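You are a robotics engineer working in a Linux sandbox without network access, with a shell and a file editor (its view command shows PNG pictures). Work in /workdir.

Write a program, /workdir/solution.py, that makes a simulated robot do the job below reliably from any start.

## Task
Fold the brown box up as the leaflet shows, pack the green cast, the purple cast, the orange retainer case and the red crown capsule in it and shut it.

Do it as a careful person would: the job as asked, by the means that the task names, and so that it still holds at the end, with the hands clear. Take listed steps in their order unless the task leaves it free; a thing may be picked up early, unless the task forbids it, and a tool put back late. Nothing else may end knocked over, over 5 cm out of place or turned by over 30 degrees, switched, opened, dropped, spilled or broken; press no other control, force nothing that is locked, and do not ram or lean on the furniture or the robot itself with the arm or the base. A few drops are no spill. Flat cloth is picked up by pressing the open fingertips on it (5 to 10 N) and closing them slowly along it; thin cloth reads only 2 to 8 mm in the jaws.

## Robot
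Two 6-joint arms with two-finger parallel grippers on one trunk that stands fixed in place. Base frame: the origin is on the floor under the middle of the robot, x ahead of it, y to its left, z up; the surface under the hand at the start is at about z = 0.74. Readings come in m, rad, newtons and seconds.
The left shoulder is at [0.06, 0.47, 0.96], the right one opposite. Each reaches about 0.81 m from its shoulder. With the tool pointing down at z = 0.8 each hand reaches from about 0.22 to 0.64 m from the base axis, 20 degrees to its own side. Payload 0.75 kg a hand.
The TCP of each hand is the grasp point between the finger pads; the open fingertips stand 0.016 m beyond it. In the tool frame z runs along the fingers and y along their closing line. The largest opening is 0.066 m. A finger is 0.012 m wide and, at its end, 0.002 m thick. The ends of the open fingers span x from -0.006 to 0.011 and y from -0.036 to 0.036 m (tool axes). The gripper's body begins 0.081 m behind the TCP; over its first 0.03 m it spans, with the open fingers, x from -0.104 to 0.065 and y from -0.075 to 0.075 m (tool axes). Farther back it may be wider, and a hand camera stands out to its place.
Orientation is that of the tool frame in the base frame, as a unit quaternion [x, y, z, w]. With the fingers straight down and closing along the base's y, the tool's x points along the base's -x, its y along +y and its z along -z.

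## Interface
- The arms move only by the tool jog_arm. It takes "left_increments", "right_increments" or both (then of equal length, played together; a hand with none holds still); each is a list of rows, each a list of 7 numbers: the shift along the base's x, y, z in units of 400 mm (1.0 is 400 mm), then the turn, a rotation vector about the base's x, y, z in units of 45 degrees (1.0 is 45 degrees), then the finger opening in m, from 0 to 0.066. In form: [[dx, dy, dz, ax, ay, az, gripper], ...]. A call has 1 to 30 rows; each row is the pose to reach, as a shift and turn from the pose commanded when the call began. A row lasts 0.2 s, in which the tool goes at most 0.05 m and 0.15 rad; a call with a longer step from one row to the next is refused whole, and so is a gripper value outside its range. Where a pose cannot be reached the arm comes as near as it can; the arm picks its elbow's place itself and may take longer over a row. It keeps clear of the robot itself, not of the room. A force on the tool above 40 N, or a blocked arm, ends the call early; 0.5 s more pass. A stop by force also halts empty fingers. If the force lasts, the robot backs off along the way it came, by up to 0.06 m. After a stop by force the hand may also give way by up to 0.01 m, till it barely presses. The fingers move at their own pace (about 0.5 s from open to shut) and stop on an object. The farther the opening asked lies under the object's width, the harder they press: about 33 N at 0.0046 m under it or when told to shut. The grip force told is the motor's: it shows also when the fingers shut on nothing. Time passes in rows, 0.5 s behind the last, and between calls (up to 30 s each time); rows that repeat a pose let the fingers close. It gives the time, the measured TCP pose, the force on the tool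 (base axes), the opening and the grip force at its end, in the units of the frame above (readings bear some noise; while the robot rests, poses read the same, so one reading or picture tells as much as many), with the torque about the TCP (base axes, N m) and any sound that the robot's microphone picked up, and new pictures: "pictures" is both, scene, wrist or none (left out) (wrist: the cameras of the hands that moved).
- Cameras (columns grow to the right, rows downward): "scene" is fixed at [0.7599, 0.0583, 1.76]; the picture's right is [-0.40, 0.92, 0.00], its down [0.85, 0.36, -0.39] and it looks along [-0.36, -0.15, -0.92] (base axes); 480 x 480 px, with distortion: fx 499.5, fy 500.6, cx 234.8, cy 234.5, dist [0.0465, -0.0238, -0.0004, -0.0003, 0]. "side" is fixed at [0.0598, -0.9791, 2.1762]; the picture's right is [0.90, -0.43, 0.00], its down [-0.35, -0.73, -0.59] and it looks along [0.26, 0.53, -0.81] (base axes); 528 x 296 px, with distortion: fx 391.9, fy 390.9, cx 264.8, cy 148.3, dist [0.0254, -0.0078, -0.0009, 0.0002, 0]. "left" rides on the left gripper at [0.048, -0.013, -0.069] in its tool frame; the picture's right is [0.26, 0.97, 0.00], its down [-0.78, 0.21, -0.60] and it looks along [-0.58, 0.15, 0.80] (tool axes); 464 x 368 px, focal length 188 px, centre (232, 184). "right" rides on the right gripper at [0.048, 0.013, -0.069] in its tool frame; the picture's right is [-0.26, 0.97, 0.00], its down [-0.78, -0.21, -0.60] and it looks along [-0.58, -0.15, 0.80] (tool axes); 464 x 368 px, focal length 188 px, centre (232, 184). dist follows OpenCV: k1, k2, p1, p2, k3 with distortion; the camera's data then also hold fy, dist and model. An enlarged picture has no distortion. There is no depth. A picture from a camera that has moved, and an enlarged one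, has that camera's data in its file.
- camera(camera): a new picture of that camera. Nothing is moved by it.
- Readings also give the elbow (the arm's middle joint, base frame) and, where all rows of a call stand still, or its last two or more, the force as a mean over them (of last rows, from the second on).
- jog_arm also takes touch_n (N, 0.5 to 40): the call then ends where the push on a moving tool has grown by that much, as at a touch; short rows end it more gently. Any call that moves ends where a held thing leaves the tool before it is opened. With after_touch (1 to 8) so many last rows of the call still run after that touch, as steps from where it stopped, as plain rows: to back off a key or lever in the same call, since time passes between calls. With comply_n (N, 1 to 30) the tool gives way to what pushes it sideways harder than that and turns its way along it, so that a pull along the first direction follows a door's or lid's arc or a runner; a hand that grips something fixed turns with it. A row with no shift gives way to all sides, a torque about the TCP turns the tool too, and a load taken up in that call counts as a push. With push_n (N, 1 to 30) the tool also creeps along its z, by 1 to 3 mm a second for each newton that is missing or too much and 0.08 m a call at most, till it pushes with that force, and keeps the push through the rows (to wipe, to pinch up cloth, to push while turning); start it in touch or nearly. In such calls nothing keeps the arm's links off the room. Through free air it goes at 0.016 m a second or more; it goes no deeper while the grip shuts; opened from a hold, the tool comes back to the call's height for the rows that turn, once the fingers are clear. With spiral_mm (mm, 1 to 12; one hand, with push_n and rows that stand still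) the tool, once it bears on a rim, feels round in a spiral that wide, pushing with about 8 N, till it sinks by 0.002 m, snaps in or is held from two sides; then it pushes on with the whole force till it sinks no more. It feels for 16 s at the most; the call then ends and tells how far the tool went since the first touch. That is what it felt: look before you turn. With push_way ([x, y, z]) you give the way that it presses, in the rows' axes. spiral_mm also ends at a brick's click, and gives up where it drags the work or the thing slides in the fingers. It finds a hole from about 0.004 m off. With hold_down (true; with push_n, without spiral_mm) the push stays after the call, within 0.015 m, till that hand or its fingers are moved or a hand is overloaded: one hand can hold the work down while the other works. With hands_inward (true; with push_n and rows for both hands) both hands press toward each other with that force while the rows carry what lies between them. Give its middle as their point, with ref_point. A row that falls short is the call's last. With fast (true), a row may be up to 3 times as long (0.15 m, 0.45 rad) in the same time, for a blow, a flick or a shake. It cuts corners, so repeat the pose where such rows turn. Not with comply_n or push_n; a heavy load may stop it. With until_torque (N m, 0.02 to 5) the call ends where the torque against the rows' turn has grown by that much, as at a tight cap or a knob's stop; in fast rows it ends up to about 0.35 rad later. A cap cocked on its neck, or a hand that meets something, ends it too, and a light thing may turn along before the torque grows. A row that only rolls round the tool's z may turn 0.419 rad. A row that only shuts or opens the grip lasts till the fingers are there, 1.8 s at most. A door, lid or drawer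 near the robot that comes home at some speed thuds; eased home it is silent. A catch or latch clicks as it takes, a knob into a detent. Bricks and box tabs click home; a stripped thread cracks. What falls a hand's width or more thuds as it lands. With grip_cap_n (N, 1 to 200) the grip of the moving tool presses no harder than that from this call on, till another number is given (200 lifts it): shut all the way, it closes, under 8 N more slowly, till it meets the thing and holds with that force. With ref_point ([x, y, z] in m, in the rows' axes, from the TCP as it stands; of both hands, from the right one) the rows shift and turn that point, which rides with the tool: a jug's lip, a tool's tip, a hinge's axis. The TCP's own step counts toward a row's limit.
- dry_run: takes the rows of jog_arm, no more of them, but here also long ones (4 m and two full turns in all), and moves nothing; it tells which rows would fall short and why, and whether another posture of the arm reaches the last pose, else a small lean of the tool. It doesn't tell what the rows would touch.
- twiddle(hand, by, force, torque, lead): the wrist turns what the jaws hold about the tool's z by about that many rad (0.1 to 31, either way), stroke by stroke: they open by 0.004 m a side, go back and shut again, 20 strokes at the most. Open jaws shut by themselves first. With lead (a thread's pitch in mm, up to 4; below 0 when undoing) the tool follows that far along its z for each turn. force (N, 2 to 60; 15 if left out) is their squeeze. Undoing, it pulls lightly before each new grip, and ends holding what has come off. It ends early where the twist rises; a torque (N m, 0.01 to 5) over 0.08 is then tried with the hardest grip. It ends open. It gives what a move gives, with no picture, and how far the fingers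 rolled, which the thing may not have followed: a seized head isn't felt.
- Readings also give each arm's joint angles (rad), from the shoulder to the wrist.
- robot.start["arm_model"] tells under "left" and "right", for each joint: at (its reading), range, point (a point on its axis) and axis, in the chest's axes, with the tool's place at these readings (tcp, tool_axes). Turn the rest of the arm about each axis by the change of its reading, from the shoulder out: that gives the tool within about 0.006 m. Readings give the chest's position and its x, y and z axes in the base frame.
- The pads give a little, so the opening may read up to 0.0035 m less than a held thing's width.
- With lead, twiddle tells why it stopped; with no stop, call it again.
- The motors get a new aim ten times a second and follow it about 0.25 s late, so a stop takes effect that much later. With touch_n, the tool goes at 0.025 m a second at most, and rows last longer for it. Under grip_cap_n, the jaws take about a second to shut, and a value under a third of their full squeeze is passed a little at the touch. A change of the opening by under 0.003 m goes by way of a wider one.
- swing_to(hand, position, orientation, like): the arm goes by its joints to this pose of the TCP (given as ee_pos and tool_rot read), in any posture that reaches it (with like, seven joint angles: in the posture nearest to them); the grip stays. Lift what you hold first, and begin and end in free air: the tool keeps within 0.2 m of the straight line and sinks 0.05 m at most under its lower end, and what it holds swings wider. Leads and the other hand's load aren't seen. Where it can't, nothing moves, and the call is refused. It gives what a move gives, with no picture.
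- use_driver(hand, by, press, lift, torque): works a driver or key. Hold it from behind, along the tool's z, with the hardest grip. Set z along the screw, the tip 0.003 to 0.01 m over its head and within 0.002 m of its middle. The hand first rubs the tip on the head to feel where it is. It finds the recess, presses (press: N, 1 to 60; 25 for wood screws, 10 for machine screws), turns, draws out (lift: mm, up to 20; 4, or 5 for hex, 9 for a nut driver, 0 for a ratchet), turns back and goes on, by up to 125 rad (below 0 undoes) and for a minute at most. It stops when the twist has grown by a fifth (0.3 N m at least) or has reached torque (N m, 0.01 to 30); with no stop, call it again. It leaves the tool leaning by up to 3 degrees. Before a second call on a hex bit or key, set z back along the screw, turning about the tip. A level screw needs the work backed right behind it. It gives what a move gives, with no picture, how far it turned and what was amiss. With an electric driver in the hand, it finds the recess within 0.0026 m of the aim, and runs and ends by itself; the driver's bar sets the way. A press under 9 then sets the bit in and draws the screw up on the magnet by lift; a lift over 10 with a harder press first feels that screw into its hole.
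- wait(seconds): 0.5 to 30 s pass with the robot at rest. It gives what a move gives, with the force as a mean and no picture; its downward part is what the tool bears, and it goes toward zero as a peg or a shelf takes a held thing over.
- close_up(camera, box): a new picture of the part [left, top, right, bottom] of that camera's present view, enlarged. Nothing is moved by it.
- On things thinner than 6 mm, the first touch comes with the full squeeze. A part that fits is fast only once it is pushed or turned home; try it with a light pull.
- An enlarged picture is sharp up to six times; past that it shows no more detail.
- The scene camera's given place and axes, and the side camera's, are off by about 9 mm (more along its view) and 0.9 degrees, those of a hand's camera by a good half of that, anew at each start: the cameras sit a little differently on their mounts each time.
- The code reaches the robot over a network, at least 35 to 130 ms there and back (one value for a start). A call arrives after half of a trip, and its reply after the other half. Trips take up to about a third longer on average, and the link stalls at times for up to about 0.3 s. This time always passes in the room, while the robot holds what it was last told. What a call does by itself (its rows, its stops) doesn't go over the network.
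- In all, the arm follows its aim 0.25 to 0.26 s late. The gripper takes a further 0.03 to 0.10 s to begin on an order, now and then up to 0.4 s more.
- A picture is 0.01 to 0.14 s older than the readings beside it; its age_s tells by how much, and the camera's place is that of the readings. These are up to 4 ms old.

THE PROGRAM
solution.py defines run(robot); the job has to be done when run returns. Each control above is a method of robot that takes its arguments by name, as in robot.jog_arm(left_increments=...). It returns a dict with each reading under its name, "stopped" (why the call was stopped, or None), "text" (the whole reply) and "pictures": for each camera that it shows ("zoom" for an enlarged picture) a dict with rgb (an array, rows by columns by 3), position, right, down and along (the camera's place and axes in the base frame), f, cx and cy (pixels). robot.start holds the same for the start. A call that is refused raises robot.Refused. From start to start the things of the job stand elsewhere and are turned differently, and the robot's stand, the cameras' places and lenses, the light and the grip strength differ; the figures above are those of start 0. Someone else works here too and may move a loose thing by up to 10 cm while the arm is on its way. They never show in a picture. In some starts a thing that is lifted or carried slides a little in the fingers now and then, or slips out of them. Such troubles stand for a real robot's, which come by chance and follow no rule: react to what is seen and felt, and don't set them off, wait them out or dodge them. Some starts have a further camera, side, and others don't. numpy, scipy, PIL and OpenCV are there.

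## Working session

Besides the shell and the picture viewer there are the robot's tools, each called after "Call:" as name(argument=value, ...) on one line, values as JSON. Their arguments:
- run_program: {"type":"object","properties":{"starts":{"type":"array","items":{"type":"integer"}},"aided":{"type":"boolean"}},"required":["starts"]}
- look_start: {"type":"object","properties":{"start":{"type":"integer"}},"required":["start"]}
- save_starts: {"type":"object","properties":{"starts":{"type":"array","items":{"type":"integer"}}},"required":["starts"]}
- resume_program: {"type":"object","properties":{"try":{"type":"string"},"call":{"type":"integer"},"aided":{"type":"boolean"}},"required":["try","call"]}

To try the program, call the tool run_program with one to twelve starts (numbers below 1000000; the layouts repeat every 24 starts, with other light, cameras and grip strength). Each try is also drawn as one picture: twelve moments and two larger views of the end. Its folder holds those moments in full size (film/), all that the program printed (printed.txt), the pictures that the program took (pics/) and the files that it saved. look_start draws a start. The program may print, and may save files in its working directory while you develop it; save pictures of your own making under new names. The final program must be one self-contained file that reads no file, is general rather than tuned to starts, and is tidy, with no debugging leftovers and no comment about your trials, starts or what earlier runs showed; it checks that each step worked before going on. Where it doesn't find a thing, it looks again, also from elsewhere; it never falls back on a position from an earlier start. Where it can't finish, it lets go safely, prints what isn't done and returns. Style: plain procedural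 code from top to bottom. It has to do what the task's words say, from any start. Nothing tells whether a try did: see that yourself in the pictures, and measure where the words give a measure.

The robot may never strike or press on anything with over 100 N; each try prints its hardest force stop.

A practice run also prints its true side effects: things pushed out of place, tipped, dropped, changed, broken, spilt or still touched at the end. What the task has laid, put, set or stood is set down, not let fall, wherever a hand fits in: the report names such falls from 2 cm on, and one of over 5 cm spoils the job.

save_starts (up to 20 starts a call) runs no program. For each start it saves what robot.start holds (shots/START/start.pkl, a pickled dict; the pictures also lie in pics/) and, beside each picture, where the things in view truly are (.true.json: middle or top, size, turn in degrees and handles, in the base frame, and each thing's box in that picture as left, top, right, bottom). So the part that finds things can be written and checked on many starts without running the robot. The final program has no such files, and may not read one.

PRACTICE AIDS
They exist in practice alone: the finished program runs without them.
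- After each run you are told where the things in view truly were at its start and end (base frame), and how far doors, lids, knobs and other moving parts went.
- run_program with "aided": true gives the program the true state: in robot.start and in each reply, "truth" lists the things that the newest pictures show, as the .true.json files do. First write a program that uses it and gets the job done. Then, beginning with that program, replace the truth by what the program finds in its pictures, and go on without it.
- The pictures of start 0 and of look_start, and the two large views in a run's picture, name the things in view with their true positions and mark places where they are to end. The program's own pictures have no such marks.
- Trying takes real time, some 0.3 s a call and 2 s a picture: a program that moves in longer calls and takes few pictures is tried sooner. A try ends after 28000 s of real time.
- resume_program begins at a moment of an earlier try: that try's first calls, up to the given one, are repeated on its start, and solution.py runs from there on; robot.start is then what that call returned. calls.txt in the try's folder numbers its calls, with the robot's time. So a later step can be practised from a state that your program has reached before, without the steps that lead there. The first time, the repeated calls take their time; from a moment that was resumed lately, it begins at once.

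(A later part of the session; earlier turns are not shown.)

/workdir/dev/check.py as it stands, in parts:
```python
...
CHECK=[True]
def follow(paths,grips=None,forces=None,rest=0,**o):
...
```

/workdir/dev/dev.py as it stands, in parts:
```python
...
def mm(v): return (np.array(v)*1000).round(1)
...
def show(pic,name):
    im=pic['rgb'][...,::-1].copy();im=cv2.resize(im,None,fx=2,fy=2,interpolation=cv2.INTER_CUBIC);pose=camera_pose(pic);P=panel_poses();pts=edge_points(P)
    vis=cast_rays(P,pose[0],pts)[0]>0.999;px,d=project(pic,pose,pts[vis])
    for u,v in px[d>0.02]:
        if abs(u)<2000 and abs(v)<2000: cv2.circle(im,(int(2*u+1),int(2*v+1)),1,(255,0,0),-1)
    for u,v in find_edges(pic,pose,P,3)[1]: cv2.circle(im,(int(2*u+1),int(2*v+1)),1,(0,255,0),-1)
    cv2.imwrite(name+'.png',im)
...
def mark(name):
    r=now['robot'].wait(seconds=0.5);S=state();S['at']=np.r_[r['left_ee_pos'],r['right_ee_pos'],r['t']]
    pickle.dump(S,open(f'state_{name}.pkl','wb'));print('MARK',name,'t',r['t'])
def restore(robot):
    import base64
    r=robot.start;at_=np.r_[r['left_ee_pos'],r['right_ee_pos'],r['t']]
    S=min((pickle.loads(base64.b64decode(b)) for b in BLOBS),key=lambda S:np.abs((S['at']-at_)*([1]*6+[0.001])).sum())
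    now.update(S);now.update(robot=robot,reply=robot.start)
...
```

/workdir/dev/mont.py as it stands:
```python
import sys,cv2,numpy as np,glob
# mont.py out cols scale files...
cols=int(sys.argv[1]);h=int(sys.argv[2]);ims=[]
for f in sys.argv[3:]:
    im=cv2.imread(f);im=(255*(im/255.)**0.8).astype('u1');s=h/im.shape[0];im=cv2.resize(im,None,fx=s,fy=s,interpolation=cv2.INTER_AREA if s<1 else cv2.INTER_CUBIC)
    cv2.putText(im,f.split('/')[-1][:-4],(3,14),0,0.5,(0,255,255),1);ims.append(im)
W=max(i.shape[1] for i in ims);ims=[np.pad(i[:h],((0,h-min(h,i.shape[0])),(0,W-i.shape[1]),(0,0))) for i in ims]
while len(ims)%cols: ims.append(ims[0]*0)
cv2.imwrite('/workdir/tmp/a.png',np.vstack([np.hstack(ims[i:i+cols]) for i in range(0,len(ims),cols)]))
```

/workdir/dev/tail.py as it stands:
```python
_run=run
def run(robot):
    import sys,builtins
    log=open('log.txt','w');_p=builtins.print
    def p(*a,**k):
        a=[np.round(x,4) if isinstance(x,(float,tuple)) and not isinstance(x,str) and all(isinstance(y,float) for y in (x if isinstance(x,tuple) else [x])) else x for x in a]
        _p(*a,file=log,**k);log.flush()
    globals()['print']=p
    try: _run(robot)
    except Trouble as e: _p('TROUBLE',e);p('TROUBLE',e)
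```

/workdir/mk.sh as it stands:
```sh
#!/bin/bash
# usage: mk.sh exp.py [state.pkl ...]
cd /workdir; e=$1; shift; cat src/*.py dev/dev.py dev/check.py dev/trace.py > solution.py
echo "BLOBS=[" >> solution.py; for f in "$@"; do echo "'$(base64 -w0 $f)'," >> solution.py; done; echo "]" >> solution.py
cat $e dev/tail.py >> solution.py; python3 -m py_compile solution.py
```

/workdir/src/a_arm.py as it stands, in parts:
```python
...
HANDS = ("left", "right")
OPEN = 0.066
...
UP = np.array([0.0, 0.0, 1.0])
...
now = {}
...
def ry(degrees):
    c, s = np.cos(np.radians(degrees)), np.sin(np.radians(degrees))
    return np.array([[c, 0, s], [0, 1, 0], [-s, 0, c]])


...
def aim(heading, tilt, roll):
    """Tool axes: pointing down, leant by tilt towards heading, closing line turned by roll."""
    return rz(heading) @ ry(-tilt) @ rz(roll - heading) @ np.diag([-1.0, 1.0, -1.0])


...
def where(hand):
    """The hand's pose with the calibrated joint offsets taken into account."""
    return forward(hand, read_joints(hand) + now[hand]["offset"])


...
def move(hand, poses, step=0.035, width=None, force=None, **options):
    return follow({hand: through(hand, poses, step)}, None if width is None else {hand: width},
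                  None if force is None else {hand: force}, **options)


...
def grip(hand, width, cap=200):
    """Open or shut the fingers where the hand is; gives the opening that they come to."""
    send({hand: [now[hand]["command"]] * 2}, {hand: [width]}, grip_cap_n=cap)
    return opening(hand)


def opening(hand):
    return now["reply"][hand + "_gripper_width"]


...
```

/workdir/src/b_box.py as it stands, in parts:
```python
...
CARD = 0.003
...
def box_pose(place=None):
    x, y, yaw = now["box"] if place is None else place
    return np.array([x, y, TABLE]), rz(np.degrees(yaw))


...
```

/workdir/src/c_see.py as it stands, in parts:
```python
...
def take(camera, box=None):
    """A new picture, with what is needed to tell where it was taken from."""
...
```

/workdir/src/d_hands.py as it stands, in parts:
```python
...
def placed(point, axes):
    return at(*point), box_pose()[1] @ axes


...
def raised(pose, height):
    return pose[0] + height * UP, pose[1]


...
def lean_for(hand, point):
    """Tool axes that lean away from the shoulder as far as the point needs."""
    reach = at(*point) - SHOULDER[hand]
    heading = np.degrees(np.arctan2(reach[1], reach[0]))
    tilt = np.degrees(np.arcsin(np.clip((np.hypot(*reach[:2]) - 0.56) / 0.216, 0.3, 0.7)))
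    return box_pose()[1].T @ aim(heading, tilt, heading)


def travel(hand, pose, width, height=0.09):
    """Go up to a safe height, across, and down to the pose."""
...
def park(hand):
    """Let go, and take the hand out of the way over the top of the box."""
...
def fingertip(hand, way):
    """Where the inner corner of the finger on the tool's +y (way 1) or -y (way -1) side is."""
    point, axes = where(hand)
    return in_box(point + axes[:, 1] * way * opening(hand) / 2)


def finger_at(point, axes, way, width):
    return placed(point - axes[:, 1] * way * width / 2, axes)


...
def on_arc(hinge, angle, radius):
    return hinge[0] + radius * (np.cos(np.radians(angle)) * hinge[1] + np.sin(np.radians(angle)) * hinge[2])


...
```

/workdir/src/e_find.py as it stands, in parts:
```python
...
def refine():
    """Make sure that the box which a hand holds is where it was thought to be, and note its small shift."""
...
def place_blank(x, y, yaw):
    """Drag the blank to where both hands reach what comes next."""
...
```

```bash
cd /workdir
cat >> dev/dev.py <<'EOF'
def rd(h,way=-1):
    r=now['reply'];F=box_pose()[1].T@np.array(r[h+'_force'])
    return 'tip%s w%.1f F%s'%(mm(fingertip(h,way)),opening(h)*1000,F.round().astype(int))
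EOF
cat > tmp/x.py <<'EOF'
CHECK[0]=False
def run(robot):
    restore(robot)
    place_blank(max(0.375, now["edge"] + 0.115), 0.045, -25)
    for h in HANDS: park(h)
    mark('placed')
    spot = (0.112, 0.04, CARD)
    pose = placed(spot, lean_for("right", spot));travel("right", raised(pose, 0.016), 0.0);print('R',rd('right'))
    for z in (.012,.008,.004,.002): move("right",[raised(pose,z)],0.004);print('R',z,rd('right'))
    for f in (5,10,15,20): follow({"right":[where("right")]*2},forces={"right":-f*UP});print('R f',f,rd('right'))
    now['right']['press']=20;refine()
    hinge, axes = (np.array([0.0915, 0.066, CARD / 2]), -X, UP), ry(-12) @ aim(0, 0, -90)
    beside = finger_at(on_arc(hinge, 0, 0.2325), axes, -1, OPEN)
    travel("left", raised(beside, 0.016), OPEN);print('L',rd('left'))
    for z in (.012,.008,.004,.002,0,-0.002): move("left",[raised(beside,z)],0.004);print('L',z,rd('left'))
    show(take('left'),'l1');close=take('left',[40,120,260,300])
    move("left",[beside],0.004,force=-7*UP);print('L f7',rd('left'))
    grip("left", 0.054, cap=10);print(rd('left'));take('left',[40,120,260,300])
    show(take('left'),'l2')
EOF
./mk.sh tmp/x.py runs/042_start0/state_01.pkl; grep MARK runs/042_start0/log.txt; grep wait runs/042_start0/calls.txt | head -2
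```

```text
MARK 01 t 65.2
45 65.2 s wait
```

Call:
resume_program(try="042_start0", call=45, aided=true)

```text
start 0: the program ran to its end; ended at 157 s after 61 calls; force stops 0; side effects: post box right side is still touched; picture: runs/043_start0/film.png
truly, at the start (base frame, m): brown box middle [0.437, 0.029, 0.741], turned 0.0 degrees; green cast middle [0.442, -0.235, 0.758], turned -87.0 degrees; brown box inside top [0.437, 0.031, 0.743], turned 0.0 degrees; purple cast middle [0.549, -0.313, 0.758], turned -87.0 degrees; orange retainer case middle [0.545, -0.227, 0.757], turned -87.0 degrees; red crown capsule middle [0.449, -0.323, 0.755], turned -87.0 degrees; brown box left side middle [0.323, 0.029, 0.741], turned to 0.0 degrees (shut 90.0, open 0.0); brown box left back ear middle [0.324, 0.133, 0.741], turned to 0.0 degrees (shut 90.0, open 0.0); brown box back wall middle [0.438, 0.133, 0.741], turned to -0.0 degrees (shut 90.0, open 0.0); dispatch tray middle [0.496, -0.274, 0.746], turned -87.0 degrees; brown box left front ear middle [0.323, -0.078, 0.741], turned to -0.0 degrees (shut 90.0, open 0.0); brown box front wall middle [0.437, -0.075, 0.741], turned to -0.0 degrees (shut 90.0, open 0.0); brown box inner wall middle [0.437, -0.127, 0.741], turned to 0.0 degrees (shut 90.0, open 0.0); brown box wall top middle [0.437, -0.101, 0.741], turned to -0.0 degrees (shut 90.0, open 0.0); brown box left lid wing middle [0.334, 0.235, 0.741], turned to 0.0 degrees (shut 90.0, open 0.0); brown box lid middle [0.438, 0.232, 0.741], turned to 0.0 degrees (shut 90.0, open 0.0)
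truly, at the end (base frame, m): brown box middle [0.381, 0.044, 0.741], turned -25.0 degrees; green cast middle [0.442, -0.235, 0.758], turned -87.0 degrees; purple cast middle [0.549, -0.313, 0.758], turned -87.0 degrees; orange retainer case middle [0.545, -0.227, 0.757], turned -87.0 degrees; red crown capsule middle [0.449, -0.323, 0.755], turned -87.0 degrees; brown box right side middle [0.485, -0.004, 0.741], turned to -0.0 degrees (shut 90.0, open 0.0); brown box left back ear middle [0.321, 0.186, 0.742], turned to 0.0 degrees (shut 90.0, open 0.0); brown box left side middle [0.277, 0.092, 0.742], turned to 0.1 degrees (shut 90.0, open 0.0); brown box right back ear middle [0.528, 0.091, 0.742], turned to 1.2 degrees (shut 90.0, open 0.0); brown box back wall middle [0.424, 0.139, 0.741], turned to 0.1 degrees (shut 90.0, open 0.0); brown box left lid wing middle [0.372, 0.275, 0.742], turned to 0.4 degrees (shut 90.0, open 0.0); brown box right front ear middle [0.44, -0.101, 0.742], turned to 0.2 degrees (shut 90.0, open 0.0); brown box right lid wing middle [0.562, 0.188, 0.742], turned to 0.4 degrees (shut 90.0, open 0.0); brown box left front ear middle [0.233, -0.005, 0.742], turned to 0.1 degrees (shut 90.0, open 0.0); brown box front wall middle [0.337, -0.051, 0.742], turned to 0.0 degrees (shut 90.0, open 0.0); brown box lid middle [0.466, 0.229, 0.742], turned to -0.1 degrees (shut 90.0, open 0.0)
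truly, parts that move: brown box left side turns from 90 (shut) to 0 (open) degrees: 0 at the start, 0 to 0.1 on the way, 0.1 at the end; brown box left back ear turns from 90 (shut) to 0 (open) degrees: 0 at the start, 0 to 0 on the way, 0 at the end; brown box back wall turns from 90 (shut) to 0 (open) degrees: -0 at the start, -0.1 to 0.1 on the way, 0.1 at the end; brown box left front ear turns from 90 (shut) to 0 (open) degrees: -0 at the start, -0 to 0.1 on the way, 0.1 at the end; brown box front wall turns from 90 (shut) to 0 (open) degrees: -0 at the start, -0.1 to -0 on the way, 0 at the end; brown box inner wall turns from 90 (shut) to 0 (open) degrees: 0 at the start, 0 to 0 on the way, -0 at the end; brown box wall top turns from 90 (shut) to 0 (open) degrees: -0 at the start, -0 to 1 on the way, 1 at the end; brown box left lid wing turns from 90 (shut) to 0 (open) degrees: 0 at the start, 0 to 0.4 on the way, 0.4 at the end
```

```bash
cd /workdir; cat runs/043*/log.txt | cut -c1-150; cd runs/043*; python3 ../../dev/mont.py 2 400 $(ls pics/*zoom.png | tail -2)
```

```text
   look  (394.5 34.4 -327.1) d(6 -0 -0.3)
   look  (376.5 45.1 -429.0) d(5 -0 -0.4)
MARK placed t 129.6
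R tip[109.4  39.1  19.2] w0.0 F[-1 -3  4]
R 0.012 tip[112.   42.1  18.2] w0.0 F[ -5 -17   3]
R 0.008 tip[110.6  41.3  13.8] w0.0 F[0 4 4]
R 0.004 tip[111.6  40.5   9.2] w0.0 F[-3 -8  4]
R 0.002 tip[112.1  40.2   6.7] w0.0 F[ -4 -13   4]
R f 5 tip[112.1  40.1   6.4] w0.0 F[ 3 10  9]
R f 10 tip[111.8  40.4   5.9] w0.0 F[ 5 16 16]
R f 15 tip[111.7  40.2   5.7] w0.0 F[ 1  6 22]
R f 20 tip[111.7  40.2   5.5] w0.0 F[ 6 20 28]
   refine   d(5 0 -0.4)
L tip[-141.6   65.4   18.9] w66.1 F[ 2 -1  2]
L 0.012 tip[-140.5   66.4   13.9] w66.1 F[-3  2  3]
L 0.008 tip[-140.2   66.6    9.7] w66.1 F[-3  2  3]
L 0.004 tip[-139.8   65.9    6.4] w66.1 F[-2  1  4]
L 0.002 tip[-140.2   66.2    4. ] w66.1 F[-2  2  4]
L 0 tip[-139.6   65.8    2.4] w66.1 F[-2  1  4]
L -0.002 tip[-139.5   65.2    1.3] w65.7 F[0 0 8]
L f7 tip[-139.6   65.4    1.4] w65.7 F[ 4 -2  2]
   grip left 54.0  
tip[-136.8   67.     2.3] w54.0 F[1 0 2]
```

```bash
cd /workdir && ls && wc -l src/*.py && cat src/a_arm.py src/b_box.py
```

```text
__pycache__
bak
dev
mk.sh
pics
runs
shots
solution.py
src
start0
tmp
  250 src/a_arm.py
   93 src/b_box.py
  239 src/c_see.py
   89 src/c_things.py
  202 src/d_hands.py
  147 src/e_find.py
  189 src/f_fold.py
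  102 src/g_pack.py
   62 src/h_shut.py
   40 src/i_run.py
 1413 total
"""Fold a flat mailer blank into a box, pack four dental items in it and shut it."""
import cv2
import numpy as np
from scipy.optimize import least_squares
from scipy.spatial.transform import Rotation

HANDS = ("left", "right")
OPEN = 0.066
TABLE = 0.74
UP = np.array([0.0, 0.0, 1.0])

# What the program knows at present: the robot, its last reply, both arms and the box.
now = {}


class Trouble(Exception):
    """A step has not worked."""


def check(condition, complaint):
    if not condition:
        raise Trouble(complaint)


# ---------------------------------------------------------------- arm geometry
# A pose is (point, axes). The point of a hand is midway between the ends of its fingers.

SHOULDER = {"left": np.array([0.06, 0.47, 0.96]), "right": np.array([0.06, -0.47, 0.96])}
UPPER, CRANK, FORE, WRIST = np.hypot(0.06, 0.3), np.arctan2(0.06, 0.3), 0.3, 0.2
TIP = np.array([0.003, 0.0, 0.016])
REACH = 0.597
STIFFNESS = np.array([170.0, 170.0, 250.0, 80.0, 80.0, 20.0])
FRICTION = np.array([0.003, 0.020, 0.008, 0.003, 0.004, 0.003])


def rx(degrees):
    c, s = np.cos(np.radians(degrees)), np.sin(np.radians(degrees))
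    return np.array([[1, 0, 0], [0, c, -s], [0, s, c]])


def ry(degrees):
    c, s = np.cos(np.radians(degrees)), np.sin(np.radians(degrees))
    return np.array([[c, 0, s], [0, 1, 0], [-s, 0, c]])


def rz(degrees):
    c, s = np.cos(np.radians(degrees)), np.sin(np.radians(degrees))
    return np.array([[c, -s, 0], [s, c, 0], [0, 0, 1]])


def turn(vector):
    return Rotation.from_rotvec(vector).as_matrix()


def turn_between(first, second):
    return Rotation.from_matrix(second @ first.T).as_rotvec()


def aim(heading, tilt, roll):
    """Tool axes: pointing down, leant by tilt towards heading, closing line turned by roll."""
    return rz(heading) @ ry(-tilt) @ rz(roll - heading) @ np.diag([-1.0, 1.0, -1.0])


def forward(hand, q):
    d = np.degrees(q)
    waist = rz(d[0])
    fore = waist @ ry(d[1] + d[2])
    axes = fore @ rz(d[3]) @ ry(d[4]) @ rz(d[5])
    wrist = SHOULDER[hand] + UPPER * (waist @ ry(d[1]))[:, 2] + FORE * fore[:, 2]
    return wrist + axes @ (TIP + WRIST * UP), axes


def wrist_offset(hand, pose):
    return pose[0] - pose[1] @ (TIP + WRIST * UP) - SHOULDER[hand]


def inverse(hand, pose):
    w = wrist_offset(hand, pose)
    bend = np.arccos(np.clip((w @ w - UPPER ** 2 - FORE ** 2) / (2 * UPPER * FORE), -1, 0.9995))
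    waist = np.arctan2(w[1], w[0])
    lift = np.arctan2(np.hypot(w[0], w[1]), w[2])
    lift -= np.arctan2(FORE * np.sin(bend), UPPER + FORE * np.cos(bend))
    m = (rz(np.degrees(waist)) @ ry(np.degrees(lift + bend))).T @ pose[1]
    return np.array([waist, lift, bend, np.arctan2(m[1, 2], m[0, 2]),
                     np.arccos(np.clip(m[2, 2], -1, 1)), np.arctan2(m[2, 1], -m[2, 0])])


def reachable(hand, pose, margin=0.0):
    q = inverse(hand, pose)
    return (np.linalg.norm(wrist_offset(hand, pose)) < REACH - margin
            and q[1] < 1.39 and q[4] < 2.17 - 5 * margin and abs(q[5]) < 3.0)


def jacobian(hand, q):
    point = forward(hand, q)[0]
    return np.stack([(forward(hand, q + 1e-5 * e)[0] - point) / 1e-5 for e in np.eye(6)], 1)


def sag(q):
    """How far each joint hangs beyond its command."""
    return np.array([0, 0.010 + 0.022 * np.sin(q[1]), 0.007, 0, 0, 0])


# ---------------------------------------------------------------- motion

def read_pose(hand):
    axes = Rotation.from_quat(now["reply"][hand + "_tool_rot"]).as_matrix()
    return np.array(now["reply"][hand + "_ee_pos"]) + axes @ TIP, axes


def read_joints(hand):
    return inverse(hand, read_pose(hand))


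def where(hand):
    """The hand's pose with the calibrated joint offsets taken into account."""
    return forward(hand, read_joints(hand) + now[hand]["offset"])


def between(start, end, step=0.035, count=None):
    spin = turn_between(start[1], end[1])
    length = max(np.linalg.norm(end[0] - start[0]) / step, np.linalg.norm(spin) / min(0.11, 8 * step))
    count = count or max(1, int(np.ceil(length)))
    return [(start[0] + (end[0] - start[0]) * t, turn(spin * t) @ start[1])
            for t in np.arange(1, count + 1) / count]


def through(hand, poses, step=0.035):
    """Rows from where the hand is through the given poses."""
    path, last = [], where(hand)
    for pose in poses:
        path += between(last, pose, step)
        last = pose
    return path


def commands(hand, path, force):
    """Poses to command so that the soft, sticky joints follow the path and exert the force."""
    wanted = np.array([read_joints(hand)] + [inverse(hand, pose) - now[hand]["offset"] for pose in path])
    way, anchor, result = np.zeros(6), wanted[0].copy(), []
    for i, q in enumerate(wanted[1:]):
        moved = np.abs(q - anchor) > 0.0015
        way[moved], anchor[moved] = np.sign(q - anchor)[moved], q[moved]
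        torque = jacobian(hand, q).T @ force[i]
        drag = np.where(np.abs(torque) > 0.5, np.sign(torque), way) if not way.any() else way
        result.append(forward(hand, q - sag(q) + FRICTION * drag + torque / STIFFNESS))
    return result


def send(orders, grips, **options):
    """Play commanded poses, in as many calls as they need."""
    rows = {hand: [now[hand]["command"]] for hand in orders}
    widths = {hand: [] for hand in orders}
    for i in range(max(map(len, orders.values()))):
        goals = {hand: poses[min(i, len(poses) - 1)] for hand, poses in orders.items()}
        count = 1 + int(max(max(np.linalg.norm(goal[0] - rows[hand][-1][0]) / 0.046,
                                np.linalg.norm(turn_between(rows[hand][-1][1], goal[1])) / 0.14)
                            for hand, goal in goals.items()))
        for hand, goal in goals.items():
            rows[hand] += between(rows[hand][-1], goal, count=count)
            widths[hand] += [grips[hand][min(i, len(grips[hand]) - 1)]] * count
    for first in range(0, max(map(len, widths.values())), 30):
        arguments = {}
        for hand in orders:
            origin, axes = now[hand]["command"]
            part = list(zip(rows[hand][first + 1:first + 31], widths[hand][first:]))
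            arguments[hand + "_increments"] = [
                np.r_[(p - r @ TIP - origin + axes @ TIP) / 0.4,
                      turn_between(axes, r) / (np.pi / 4), width].tolist() for (p, r), width in part]
            now[hand]["command"], now[hand]["grip"] = part[-1]
        now["reply"] = now["robot"].jog_arm(**arguments, **options)
        stopped = now["reply"]["stopped"] or ""
        if stopped or "out of reach" in now["reply"]["text"]:
            for hand in HANDS:
                if hand in orders or hand in stopped:
                    q = read_joints(hand)
                    share = 1 if "force" in stopped else 0.4
                    now[hand].update(command=forward(hand, q - share * sag(q)), sure=False)
            return False
    return True


def follow(paths, grips=None, forces=None, rest=0, **options):
    """Move one hand or both along paths of poses."""
    orders, widths = {}, {}
    for hand, path in paths.items():
        check(all(reachable(hand, pose, -0.004) for pose in path), "a pose is out of the %s hand's reach" % hand)
        force = np.broadcast_to((forces or {}).get(hand, np.zeros(3)), (len(path), 3))
        orders[hand] = commands(hand, path, force)
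        orders[hand] += orders[hand][-1:] * rest
        widths[hand] = np.atleast_1d((grips or {}).get(hand, now[hand]["grip"])).tolist()
    return send(orders, widths, **options)


def move(hand, poses, step=0.035, width=None, force=None, **options):
    return follow({hand: through(hand, poses, step)}, None if width is None else {hand: width},
                  None if force is None else {hand: force}, **options)


def ease(hand, force):
    """Stay in place with just this force, so that the joints' friction holds the hand."""
    q = read_joints(hand)
    order = forward(hand, q - sag(q) + jacobian(hand, q).T @ force / STIFFNESS)
    send({hand: [order] * 2}, {hand: [now[hand]["grip"]]})


def grip(hand, width, cap=200):
    """Open or shut the fingers where the hand is; gives the opening that they come to."""
    send({hand: [now[hand]["command"]] * 2}, {hand: [width]}, grip_cap_n=cap)
    return opening(hand)


def opening(hand):
    return now["reply"][hand + "_gripper_width"]


def pause(seconds):
    now["reply"] = now["robot"].wait(seconds=seconds)


def swing(hand, pose):
    """Go by the joints to a pose in free air; this also makes the commanded pose known."""
    q = inverse(hand, pose)
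    like = np.r_[q[0], q[1] - CRANK, 0, q[2] + CRANK, q[3:]]
    like[[0, 4, 6]] *= 1 if hand == "right" else -1
    now["reply"] = now["robot"].swing_to(
        hand=hand, position=(pose[0] - pose[1] @ TIP).tolist(),
        orientation=Rotation.from_matrix(pose[1]).as_quat().tolist(), like=like.tolist())
    now[hand].update(command=pose, sure=True)


def park_pose(hand):
    side = 1 if hand == "left" else -1
    return np.array([0.27, 0.42 * side, 0.98]), aim(0, 0, 0)


def begin(robot):
    now.update(robot=robot, reply=robot.start, angles={}, box=np.array([0.4, 0.0, 0.0]),
               scene={"picture": dict(robot.start["pictures"]["scene"], camera="scene")})
    for hand in HANDS:
        point, axes = read_pose(hand)
        lens, lens_axes = given_pose(robot.start["pictures"][hand])
        now[hand] = {"command": (point, axes), "sure": False, "grip": min(opening(hand), OPEN), "press": 0,
                     "lens": (axes.T @ (lens - point), axes.T @ lens_axes)}
    forget_calibration()


def forget_calibration():
    for camera in HANDS + ("scene",):
        now[camera].update(offset=np.zeros(6), mount=np.zeros(6))

# ---------------------------------------------------------------- the box
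# Box axes: x across the base, y from the front wall to the lid, z up from the table.
# The near side is at -x and the far side at +x. Angles are 0 when flat and 90 when shut.

CARD = 0.003
PANELS = {}
SIDES = {-1: "near", 1: "far"}


def add_panel(name, parent, pivot, axis, corners):
    """A convex piece of card; pivot and corners are millimetres on the flat blank."""
    corners = cv2.convexHull(np.array(corners, "f4"))[:, 0].astype(float) / 1000
    points, tangents, normals, limits = [], [], [-UP, UP], [0, CARD]
    for a, b in zip(corners, np.roll(corners, -1, 0)):
        length = np.linalg.norm(b - a)
        along = (b - a) / length
        normals.append([along[1], -along[0], 0])
        limits.append(along[1] * a[0] - along[0] * a[1])
        for s in np.arange(0.003, length - 0.002, 0.004) if length > 0.009 else []:
            points += [[*(a + along * s), 0], [*(a + along * s), CARD]]
            tangents += [[*along, 0]] * 2
    PANELS[name] = {"parent": parent, "pivot": np.r_[np.array(pivot) / 1000, CARD / 2], "axis": np.r_[axis, 0],
                    "corners": corners, "points": np.reshape(points, (-1, 3)),
                    "tangents": np.reshape(tangents, (-1, 3)), "normals": np.array(normals), "limits": np.array(limits)}


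def both(corners):
    return corners + [(-x, y) for x, y in corners]


add_panel("base", None, (0, 0), (1, 0), both([(91.5, 81.6), (91.5, -81.6)]))
add_panel("front wall", "base", (0, -81.6), (-1, 0), both([(93, -81.6), (93, -126.5)]))
add_panel("wall top", "front wall", (0, -126.5), (-1, 0), both([(89.2, -126.5), (89.2, -133.3)]))
add_panel("inner wall", "wall top", (0, -133.3), (-1, 0), both([(89.2, -133.3), (86, -177)]))
add_panel("back wall", "base", (0, 81.6), (1, 0), both([(92, 81.6), (92, 126.5)]))
add_panel("lid", "back wall", (0, 126.5), (1, 0), both([(87.8, 126.5), (87.8, 281)]))
add_panel("flap", "lid", (0, 280.3), (1, 0), both([(82.8, 280.3), (70.9, 318.2)]))
for sign, word in SIDES.items():
    for title, holder, hinge, way, shape in (
            ("side", "base", (91.5, 0), (0, -sign), [(91.5, 79.4), (136.7, 79.4), (136.7, -79.4), (91.5, -79.4)]),
            ("front ear", word + " side", (0, -78.2), (-1, 0),
             [(94.7, -78.2), (135, -78.2), (135, -117.5), (124.9, -137.4), (94.7, -137.4)]),
            ("back ear", word + " side", (0, 78.2), (1, 0),
             [(94.8, 78.2), (135, 78.2), (135, 111.2), (124.9, 131), (94.8, 131)]),
            ("wing", "lid", (86.7, 0), (0, -sign),
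             [(86.7, 133), (94.8, 135.4), (102.1, 139.7), (110, 148.3), (117, 159.4), (124.4, 173.8),
              (124.4, 260), (86.7, 275)]),
            ("tab", "inner wall", (0, -177), (-1, 0), [(32.8, -177), (34.6, -180), (66.3, -180), (67.9, -177)])):
        add_panel(word + " " + title, holder, (sign * hinge[0], hinge[1]), way, [(sign * x, y) for x, y in shape])


def box_pose(place=None):
    x, y, yaw = now["box"] if place is None else place
    return np.array([x, y, TABLE]), rz(np.degrees(yaw))


def at(x, y, z):
    """A point given in box axes, in the base frame."""
    origin, axes = box_pose()
    return origin + axes @ np.array([x, y, z])


def panel_poses(place=None, angles=None):
    """For each panel, the pose that carries its points on the flat blank to where they are."""
    angles = {**now["angles"], **(angles or {})}
    poses = {None: box_pose(place)}
    for name, panel in PANELS.items():
        origin, axes = poses[panel["parent"]]
        bent = axes @ turn(np.radians(angles.get(name, 0)) * panel["axis"])
        poses[name] = origin + (axes - bent) @ panel["pivot"], bent
    del poses[None]
    return poses


def cast_rays(poses, eye, targets):
    """How far along its way to each target a ray meets the box (1 is at the target), and on which face."""
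    nearest, faces = np.full(len(targets), np.inf), np.full(len(targets), -1)
    for i, (name, (origin, axes)) in enumerate(poses.items()):
        normals = PANELS[name]["normals"] @ axes.T
        speed = (targets - eye) @ normals.T
        share = (PANELS[name]["limits"] - normals @ (eye - origin)) / np.where(speed == 0, 1e-12, speed)
        entries = np.where(speed < 0, share, 0)
        enter, leave = entries.max(1), np.where(speed >= 0, share, np.inf).min(1)
        hit = (enter < leave) & (enter < nearest)
        nearest[hit], faces[hit] = enter[hit], 16 * i + entries.argmax(1)[hit]
    return nearest, faces


def edge_points(poses, key="points"):
    """Samples along all edges of all panels, or the edges' directions there."""
    return np.vstack([PANELS[name][key] @ axes.T + origin * (key == "points") for name, (origin, axes) in poses.items()])
```

```bash
cd /workdir && cat src/d_hands.py src/e_find.py
```

```text
# ---------------------------------------------------------------- what the hands do
# Points and tool axes given to these functions are in box axes; poses are in the base frame.

def placed(point, axes):
    return at(*point), box_pose()[1] @ axes


def in_box(point):
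    origin, axes = box_pose()
    return axes.T @ (point - origin)


def raised(pose, height):
    return pose[0] + height * UP, pose[1]


def backed(pose, distance):
    return pose[0] - distance * pose[1][:, 2], pose[1]


def within_reach(hand, pose):
    """The pose, drawn towards the shoulder if it lies too far."""
    w = wrist_offset(hand, pose)
    return pose[0] - w * max(0, 1 - (REACH - 0.015) / np.linalg.norm(w)), pose[1]


def lean_for(hand, point):
    """Tool axes that lean away from the shoulder as far as the point needs."""
    reach = at(*point) - SHOULDER[hand]
    heading = np.degrees(np.arctan2(reach[1], reach[0]))
    tilt = np.degrees(np.arcsin(np.clip((np.hypot(*reach[:2]) - 0.56) / 0.216, 0.3, 0.7)))
    return box_pose()[1].T @ aim(heading, tilt, heading)


def travel(hand, pose, width, height=0.09):
    """Go up to a safe height, across, and down to the pose."""
    over = [within_reach(hand, raised(p, max(0, TABLE + height - p[0][2]))) for p in (where(hand), pose)]
    if not now[hand]["sure"]:
        move(hand, over[:1], 0.025)
        swing(hand, read_pose(hand))
    first = through(hand, over[:1], 0.025)
    path = first + between(*over) + between(over[1], pose, 0.025)
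    follow({hand: path}, {hand: [now[hand]["grip"]] * len(first) + [width]})


def press(hand, point, axes, force, pull=0):
    """Hold the card down with the shut fingers; a pull along it braces the soft arm against a push to come."""
    pose = placed(np.add(point, [0, 0, 0.006 * np.sqrt(1 - axes[2, 2] ** 2)]), axes)
    travel(hand, raised(pose, 0.01), 0.0)
    move(hand, [pose], 0.004)
    now[hand]["press"] = force
    forces = np.outer([0.4, 0.7, 1, 1], -force * UP) + np.outer([0, 0, 0, 1], box_pose()[1] @ (pull + np.zeros(3)))
    follow({hand: [where(hand)] * 4}, forces={hand: forces}, rest=1)


def release(hand):
    """Take the load off a hand before opening and lifting it, so that the box stays where it is."""
    pose, force, now[hand]["press"] = where(hand), now[hand]["press"], 0
    pinching = now[hand]["grip"] == 0 and opening(hand) > 0.0008
    rows = between(pose, within_reach(hand, backed(pose, 0.05) if pinching else raised(pose, 0.03)), 0.012)
    path = [pose] * (6 if pinching else 3) + rows
    widths = [now[hand]["grip"]] * 3 + [min(OPEN, opening(hand) + 0.025) if pinching else now[hand]["grip"]]
    follow({hand: path}, {hand: widths}, {hand: np.outer(np.r_[0.6, 0.3, np.zeros(len(path) - 2)], -force * UP)})


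def park(hand):
    """Let go, and take the hand out of the way over the top of the box."""
    if now[hand]["press"] or (now[hand]["grip"] == 0 and opening(hand) > 0.0008):
        release(hand)
    if np.linalg.norm(where(hand)[0] - park_pose(hand)[0]) > 0.03 or not now[hand]["sure"]:
        points = edge_points(panel_poses())
        passed = points[:, 1] < where(hand)[0][1] + 0.03 if hand == "right" else points[:, 1] > where(hand)[0][1] - 0.1
        travel(hand, park_pose(hand), OPEN, points[passed, 2].max(initial=TABLE + 0.04) + 0.05 - TABLE)


def drag(goal, contacts):
    """Drag the box to a new place with the hands pressing on it."""
    for hand, point in contacts.items():
        press(hand, point, lean_for(hand, point), 11)
    start = now["box"].copy()
    held = {hand: (in_box(where(hand)[0]), where(hand)[1]) for hand in contacts}
    count = 2 + int(np.abs((goal - start) * [1, 1, 0.15]).max() / 0.008)
    poses = [box_pose(start + (goal - start) * t) for t in np.arange(1, count + 1) / count]
    paths = {hand: [(origin + turned @ point, axes) for origin, turned in poses]
             for hand, (point, axes) in held.items()}
    for pull in (5, 7, 9, 11):
        forces = {}
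        for hand, path in paths.items():
            ways = np.diff([where(hand)[0]] + [point for point, _ in path], axis=0) * [1, 1, 0]
            forces[hand] = pull * ways / (np.linalg.norm(ways, axis=1, keepdims=True) + 1e-4) - 11 * UP
        follow(paths, forces=forces)
        paths = {hand: between(where(hand), path[-1], 0.005) for hand, path in paths.items()
                 if np.linalg.norm((where(hand)[0] - path[-1][0])[:2]) > 0.004}
        if not paths:
            break
    now["box"] = goal.copy()
    for hand in contacts:
        ease(hand, -8 * UP)
        now[hand]["press"] = 8
    for hand in contacts:
        release(hand)


def fingertip(hand, way):
    """Where the inner corner of the finger on the tool's +y (way 1) or -y (way -1) side is."""
    point, axes = where(hand)
    return in_box(point + axes[:, 1] * way * opening(hand) / 2)


def finger_at(point, axes, way, width):
    return placed(point - axes[:, 1] * way * width / 2, axes)


def polar(point, hinge):
    """Angle and radius of a point about a hinge: a point on it, the way at 0 degrees and the way at 90."""
    out, up = (point - hinge[0]) @ hinge[1], (point - hinge[0]) @ hinge[2]
    return (np.degrees(np.arctan2(up, out)) + 60) % 360 - 60, np.hypot(out, up)


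def on_arc(hinge, angle, radius):
    return hinge[0] + radius * (np.cos(np.radians(angle)) * hinge[1] + np.sin(np.radians(angle)) * hinge[2])


def catch_edge(hand, hinge, radius, axes):
    """Set the outer finger on the table beside an edge and slide it against the edge, or under it."""
    edge, outward = on_arc(hinge, 0, radius), hinge[1]
    travel(hand, finger_at(edge + 0.009 * outward + 0.016 * UP, axes, -1, OPEN), OPEN)
    move(hand, [finger_at(edge + 0.008 * outward, axes, -1, OPEN)], 0.004, force=-3 * UP)
    start = fingertip(hand, -1)
    end = start - outward * ((start - edge) @ outward + 0.001)
    move(hand, [finger_at(end, axes, -1, OPEN)], 0.003, force=-10 * box_pose()[1] @ outward - 7 * UP, rest=1)
    return polar(fingertip(hand, -1), hinge)


def sweep(hand, hinge, stages):
    """Lead the outer fingertip round a hinge; gives its angle and radius.

    A stage is the angle, the radius, the tool's axes, and the forces towards the hinge and round it.
    """
    path, forces, way = [], [], np.sign(stages[0][2][:, 1] @ hinge[1])
    for (a0, r0, axes0, *f0), (a1, r1, axes1, *f1) in zip(stages, stages[1:]):
        spin, length = turn_between(axes0, axes1), np.hypot(np.radians(a1 - a0) * r1, r1 - r0)
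        count = 1 + int(max(length / (0.004 + r1 / 60), np.linalg.norm(spin) / 0.06))
        for t in np.arange(1, count + 1) / count:
            angle, (inward, onward) = a0 + (a1 - a0) * t, np.add(f0, np.subtract(f1, f0) * t)
            path.append(finger_at(on_arc(hinge, angle, r0 + (r1 - r0) * t), turn(spin * t) @ axes0, way, opening(hand)))
            forces.append(box_pose()[1] @ (on_arc(hinge, angle + 90, onward) - on_arc(hinge, angle, inward)))
    follow({hand: path}, forces={hand: np.array(forces)})
    return polar(fingertip(hand, way), hinge)


def bend(hand, hinge, stages):
    """Sweep, push on until the last angle is reached, and stay there so that the crease sets."""
    goal, radius, axes, inward, onward = stages[-1]
    angle = sweep(hand, hinge, stages)[0]
    for _ in range(3):
        if angle > goal - 2.5:
            break
        onward += min(2.5, 0.7 + 0.2 * (goal - angle))
        angle = sweep(hand, hinge, [(angle, radius, axes, inward, onward), (goal, radius, axes, inward, onward)])[0]
    ease(hand, box_pose()[1] @ (on_arc(hinge, angle + 90, 0.75 * onward) - hinge[0]))
    pause(14)


def lead(hand, stages):
    """Lead the inner fingertip along straight lines; a stage is its place, the tool's axes, opening and force."""
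    path, widths, forces = [], [], []
    for first, second in zip(stages, stages[1:]):
        rows = between(first[:2], second[:2], 0.005)
        for t, (point, axes) in zip(np.arange(1, len(rows) + 1) / len(rows), rows):
            widths.append(first[2] + (second[2] - first[2]) * t)
            path.append(finger_at(point, axes, 1, widths[-1]))
            forces.append(box_pose()[1] @ (first[3] + (second[3] - first[3]) * t))
    follow({hand: path}, {hand: widths}, {hand: np.array(forces)})


def pinch(hand, pose, width, height=0.09):
    """Come along a panel from beyond its edge and shut the fingers on it."""
    travel(hand, backed(pose, 0.048), width, height)
    move(hand, [pose], 0.012)
    follow({hand: [pose] * 3}, {hand: 0.0}, grip_cap_n=200)
    check_pinch(hand)


def check_pinch(hand):
    check(0.0008 < opening(hand) < 0.014, "the %s hand has no hold of the card" % hand)


def on_panel(name, point, along, angles=None):
    """The pose of a hand that pinches a panel, from its point and its fingers' way on the flat blank."""
    origin, axes = panel_poses(angles=angles)[name]
    along = along / np.linalg.norm(along)
    return origin + axes @ np.r_[point, CARD / 2], axes @ np.stack([np.cross(-UP, along), -UP, along], 1)


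def spread(stages, count):
    """Rows of values that run evenly through the stages."""
    stages = np.array(stages, float)
    steps = np.linspace(0, len(stages) - 1, count * (len(stages) - 1) + 1)[1:]
    return np.stack([np.interp(steps, np.arange(len(stages)), column) for column in stages.T], 1)


# ---------------------------------------------------------------- finding and placing the box

# Views of the flat blank for the right hand: place over the base, heading, tilt, roll.
VIEWS = [((0.0, -0.03, 0.21), 50, 12, 60), ((0.0, -0.06, 0.13), 90, 30, 90), ((0.03, -0.09, 0.10), 130, 25, 100),
         ((-0.05, -0.05, 0.12), 10, 35, 60), ((-0.03, -0.08, 0.12), 50, 10, -10), ((0.0, -0.05, 0.14), 80, 35, 155)]
X, Y = np.eye(3)[:2]


def wide_views():
    """Pictures of the table: from the scene camera first, then from each hand."""
    yield take("scene")
    for hand, side in (("right", 1), ("left", -1)):
        travel(hand, (np.array([0.38, -0.3 * side, 1.08]), aim(0, 0, 90 * side)), OPEN)
        picture = take(hand)
        park(hand)
        yield picture


def find_box(span=45):
    """Park the hands and search the table for the box; gives the picture that shows it."""
    for hand in HANDS:
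        park(hand)
    for picture in wide_views():
        score, place = match_box(picture, now["box"], span)
        if score > 0.68:
            if (np.abs(place - now["box"]) > [0.008, 0.008, 0.06]).any():
                now["box"] = place
            return picture
    raise Trouble("the box is not to be seen")


def find_table_edge(picture):
    """How far ahead the table begins: the first place behind which all is bright."""
    xs = np.arange(0.14, 0.38, 0.002)
    red = from_above(picture, xs, np.arange(-0.15, 0.3, 0.01), TABLE)[..., 0]
    dark = red < 0.5 * np.percentile(red[-20:], 75)
    dark = cv2.morphologyEx(dark.astype("u1"), cv2.MORPH_OPEN, np.ones((3, 1)))
    edges = xs[::-1][dark[::-1].argmax(0)]
    edges = edges[edges < 0.35]
    return np.percentile(edges, 85) if len(edges) > 5 else 0.3


def survey():
    """Find the blank and calibrate both arms and all cameras on its outline."""
    forget_calibration()
    for hand in HANDS:
        swing(hand, park_pose(hand))
    plain, tips = find_box(180), {}
    pictures = [overview()]
    for hand, side in (("right", 1), ("left", -1)):
        views = []
        for (x, y, z), heading, tilt, roll in VIEWS:
            point = at(0, 0.0 if side > 0 else 0.06, 0) + [x, y * side, z]
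            pose = within_reach(hand, (point, aim(heading * side, tilt, roll * side)))
            if reachable(hand, pose):
                move(hand, [pose], width=OPEN, rest=1)
                pictures.append(take(hand))
                if len(views) < 3:
                    views.append(fingertip_views(hand, pictures[-1]))
        tips[hand] = find_fingertips(hand, pictures[-1], views)
        move(hand, [park_pose(hand)])
    pictures.append(overview())
    agreeing = calibrate(pictures, tips, (30, 24, 14, 8, 5, 4))
    check(min(agreeing) > 40 and 0.7 < agreeing[-1] / agreeing[0] < 1.4, "the pictures of the blank do not agree")
    check(all(np.abs(now[hand]["mount"][3:]).max() < 0.035 for hand in HANDS), "the fingertips are not seen rightly")
    now["edge"] = find_table_edge(plain)


def look():
    """Find the box afresh, with the hands out of the way."""
    picture = find_box()
    track([overview() if picture["camera"] == "scene" else picture], (), (18, 10, 5, 3))


def inspect(back=0.0):
    """A picture of the box from the right hand, from in front and above."""
    pose = within_reach("right", placed((0, back - 0.16, 0.16), aim(90, 0, 90)))
    travel("right", pose, OPEN, 0.16)
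    pause(0.5)
    return take("right")


def refine():
    """Make sure that the box which a hand holds is where it was thought to be, and note its small shift."""
    before = now["box"].copy()
    agreeing = sum(track([overview()], (), (10, 5, 3)).values())
    if agreeing < 40 or (np.abs(now["box"] - before) > [0.012, 0.012, 0.08]).any():
        now["box"] = before
        check(sum(track([take("left"), take("right")], (), (5, 3)).values()) > 40, "the box is not where it was")


def hold(hand, point, axes, force, pull=0):
    if now[hand]["press"] and np.linalg.norm(where(hand)[0] - at(*point)) > 0.02:
        release(hand)
    if not now[hand]["press"]:
        press(hand, point, axes, force, pull)
        refine()


def place_blank(x, y, yaw):
    """Drag the blank to where both hands reach what comes next."""
    goal, tolerance = np.array([x, y, np.radians(yaw)]), np.array([0.008, 0.01, 0.07])
    for attempt in range(4):
        if (np.abs(goal - now["box"]) < tolerance * (1 + 0.15 * attempt)).all():
            return
        for hand in HANDS:
            park(hand)
        beyond = np.clip((goal - now["box"]) * (0.12 + 0.2 * attempt), -1.5 * tolerance, 1.5 * tolerance)
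        drag(goal + beyond, {"right": (0, -0.11, CARD), "left": (0, 0.19, CARD)})
        look()
    check((np.abs(goal - now["box"]) < 2 * tolerance).all(), "the blank does not slide to its place")


def hold_front_wall(x=0.0):
    """Pinch the front wall with the right hand, this far from its middle, and press the box down."""
    pose = placed((x, -0.0782, 0.016), ry(220 * x) @ aim(90, 0, 0))
    if now["right"]["press"] and np.linalg.norm(where("right")[0] - pose[0]) > 0.02:
        release("right")
    if not now["right"]["press"]:
        pinch("right", pose, 0.035)
        move("right", [pose], force=-14 * UP)
        now["right"]["press"] = 14
        refine()


def tip_box(angles, force):
    """Tip the box about its front edge with the hand that holds the front wall."""
    poses = [placed(rx(max(0, angle - 6)) @ [0, 0.0048, 0.016] - 0.083 * Y, aim(90, angle, 0)) for angle in angles]
    move("right", poses, 0.008, force=-force * UP)
    now["right"]["press"] = force


def place_box():
    """Tow the box by its front wall to where the hands reach its back, its lid and all of its inside."""
    goal, axes = np.array([max(0.385, now["edge"] + 0.075), -0.025, np.radians(-3)]), aim(90, 0, 0)
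    for _ in range(2):
        if (np.abs(goal - now["box"]) < [0.012, 0.012, 0.052]).all():
            return
        for hand in HANDS:
            park(hand)
        pinch("right", placed((0, -0.0782, 0.016), axes), 0.035)
        point, now["box"] = in_box(where("right")[0]), goal.copy()
        move("right", [raised(where("right"), 0.003), raised(placed(point, axes), 0.003), placed(point, axes)], 0.008)
        look()
    check((np.abs(goal - now["box"]) < [0.02, 0.02, 0.09]).all(), "the box does not slide to its place")
```

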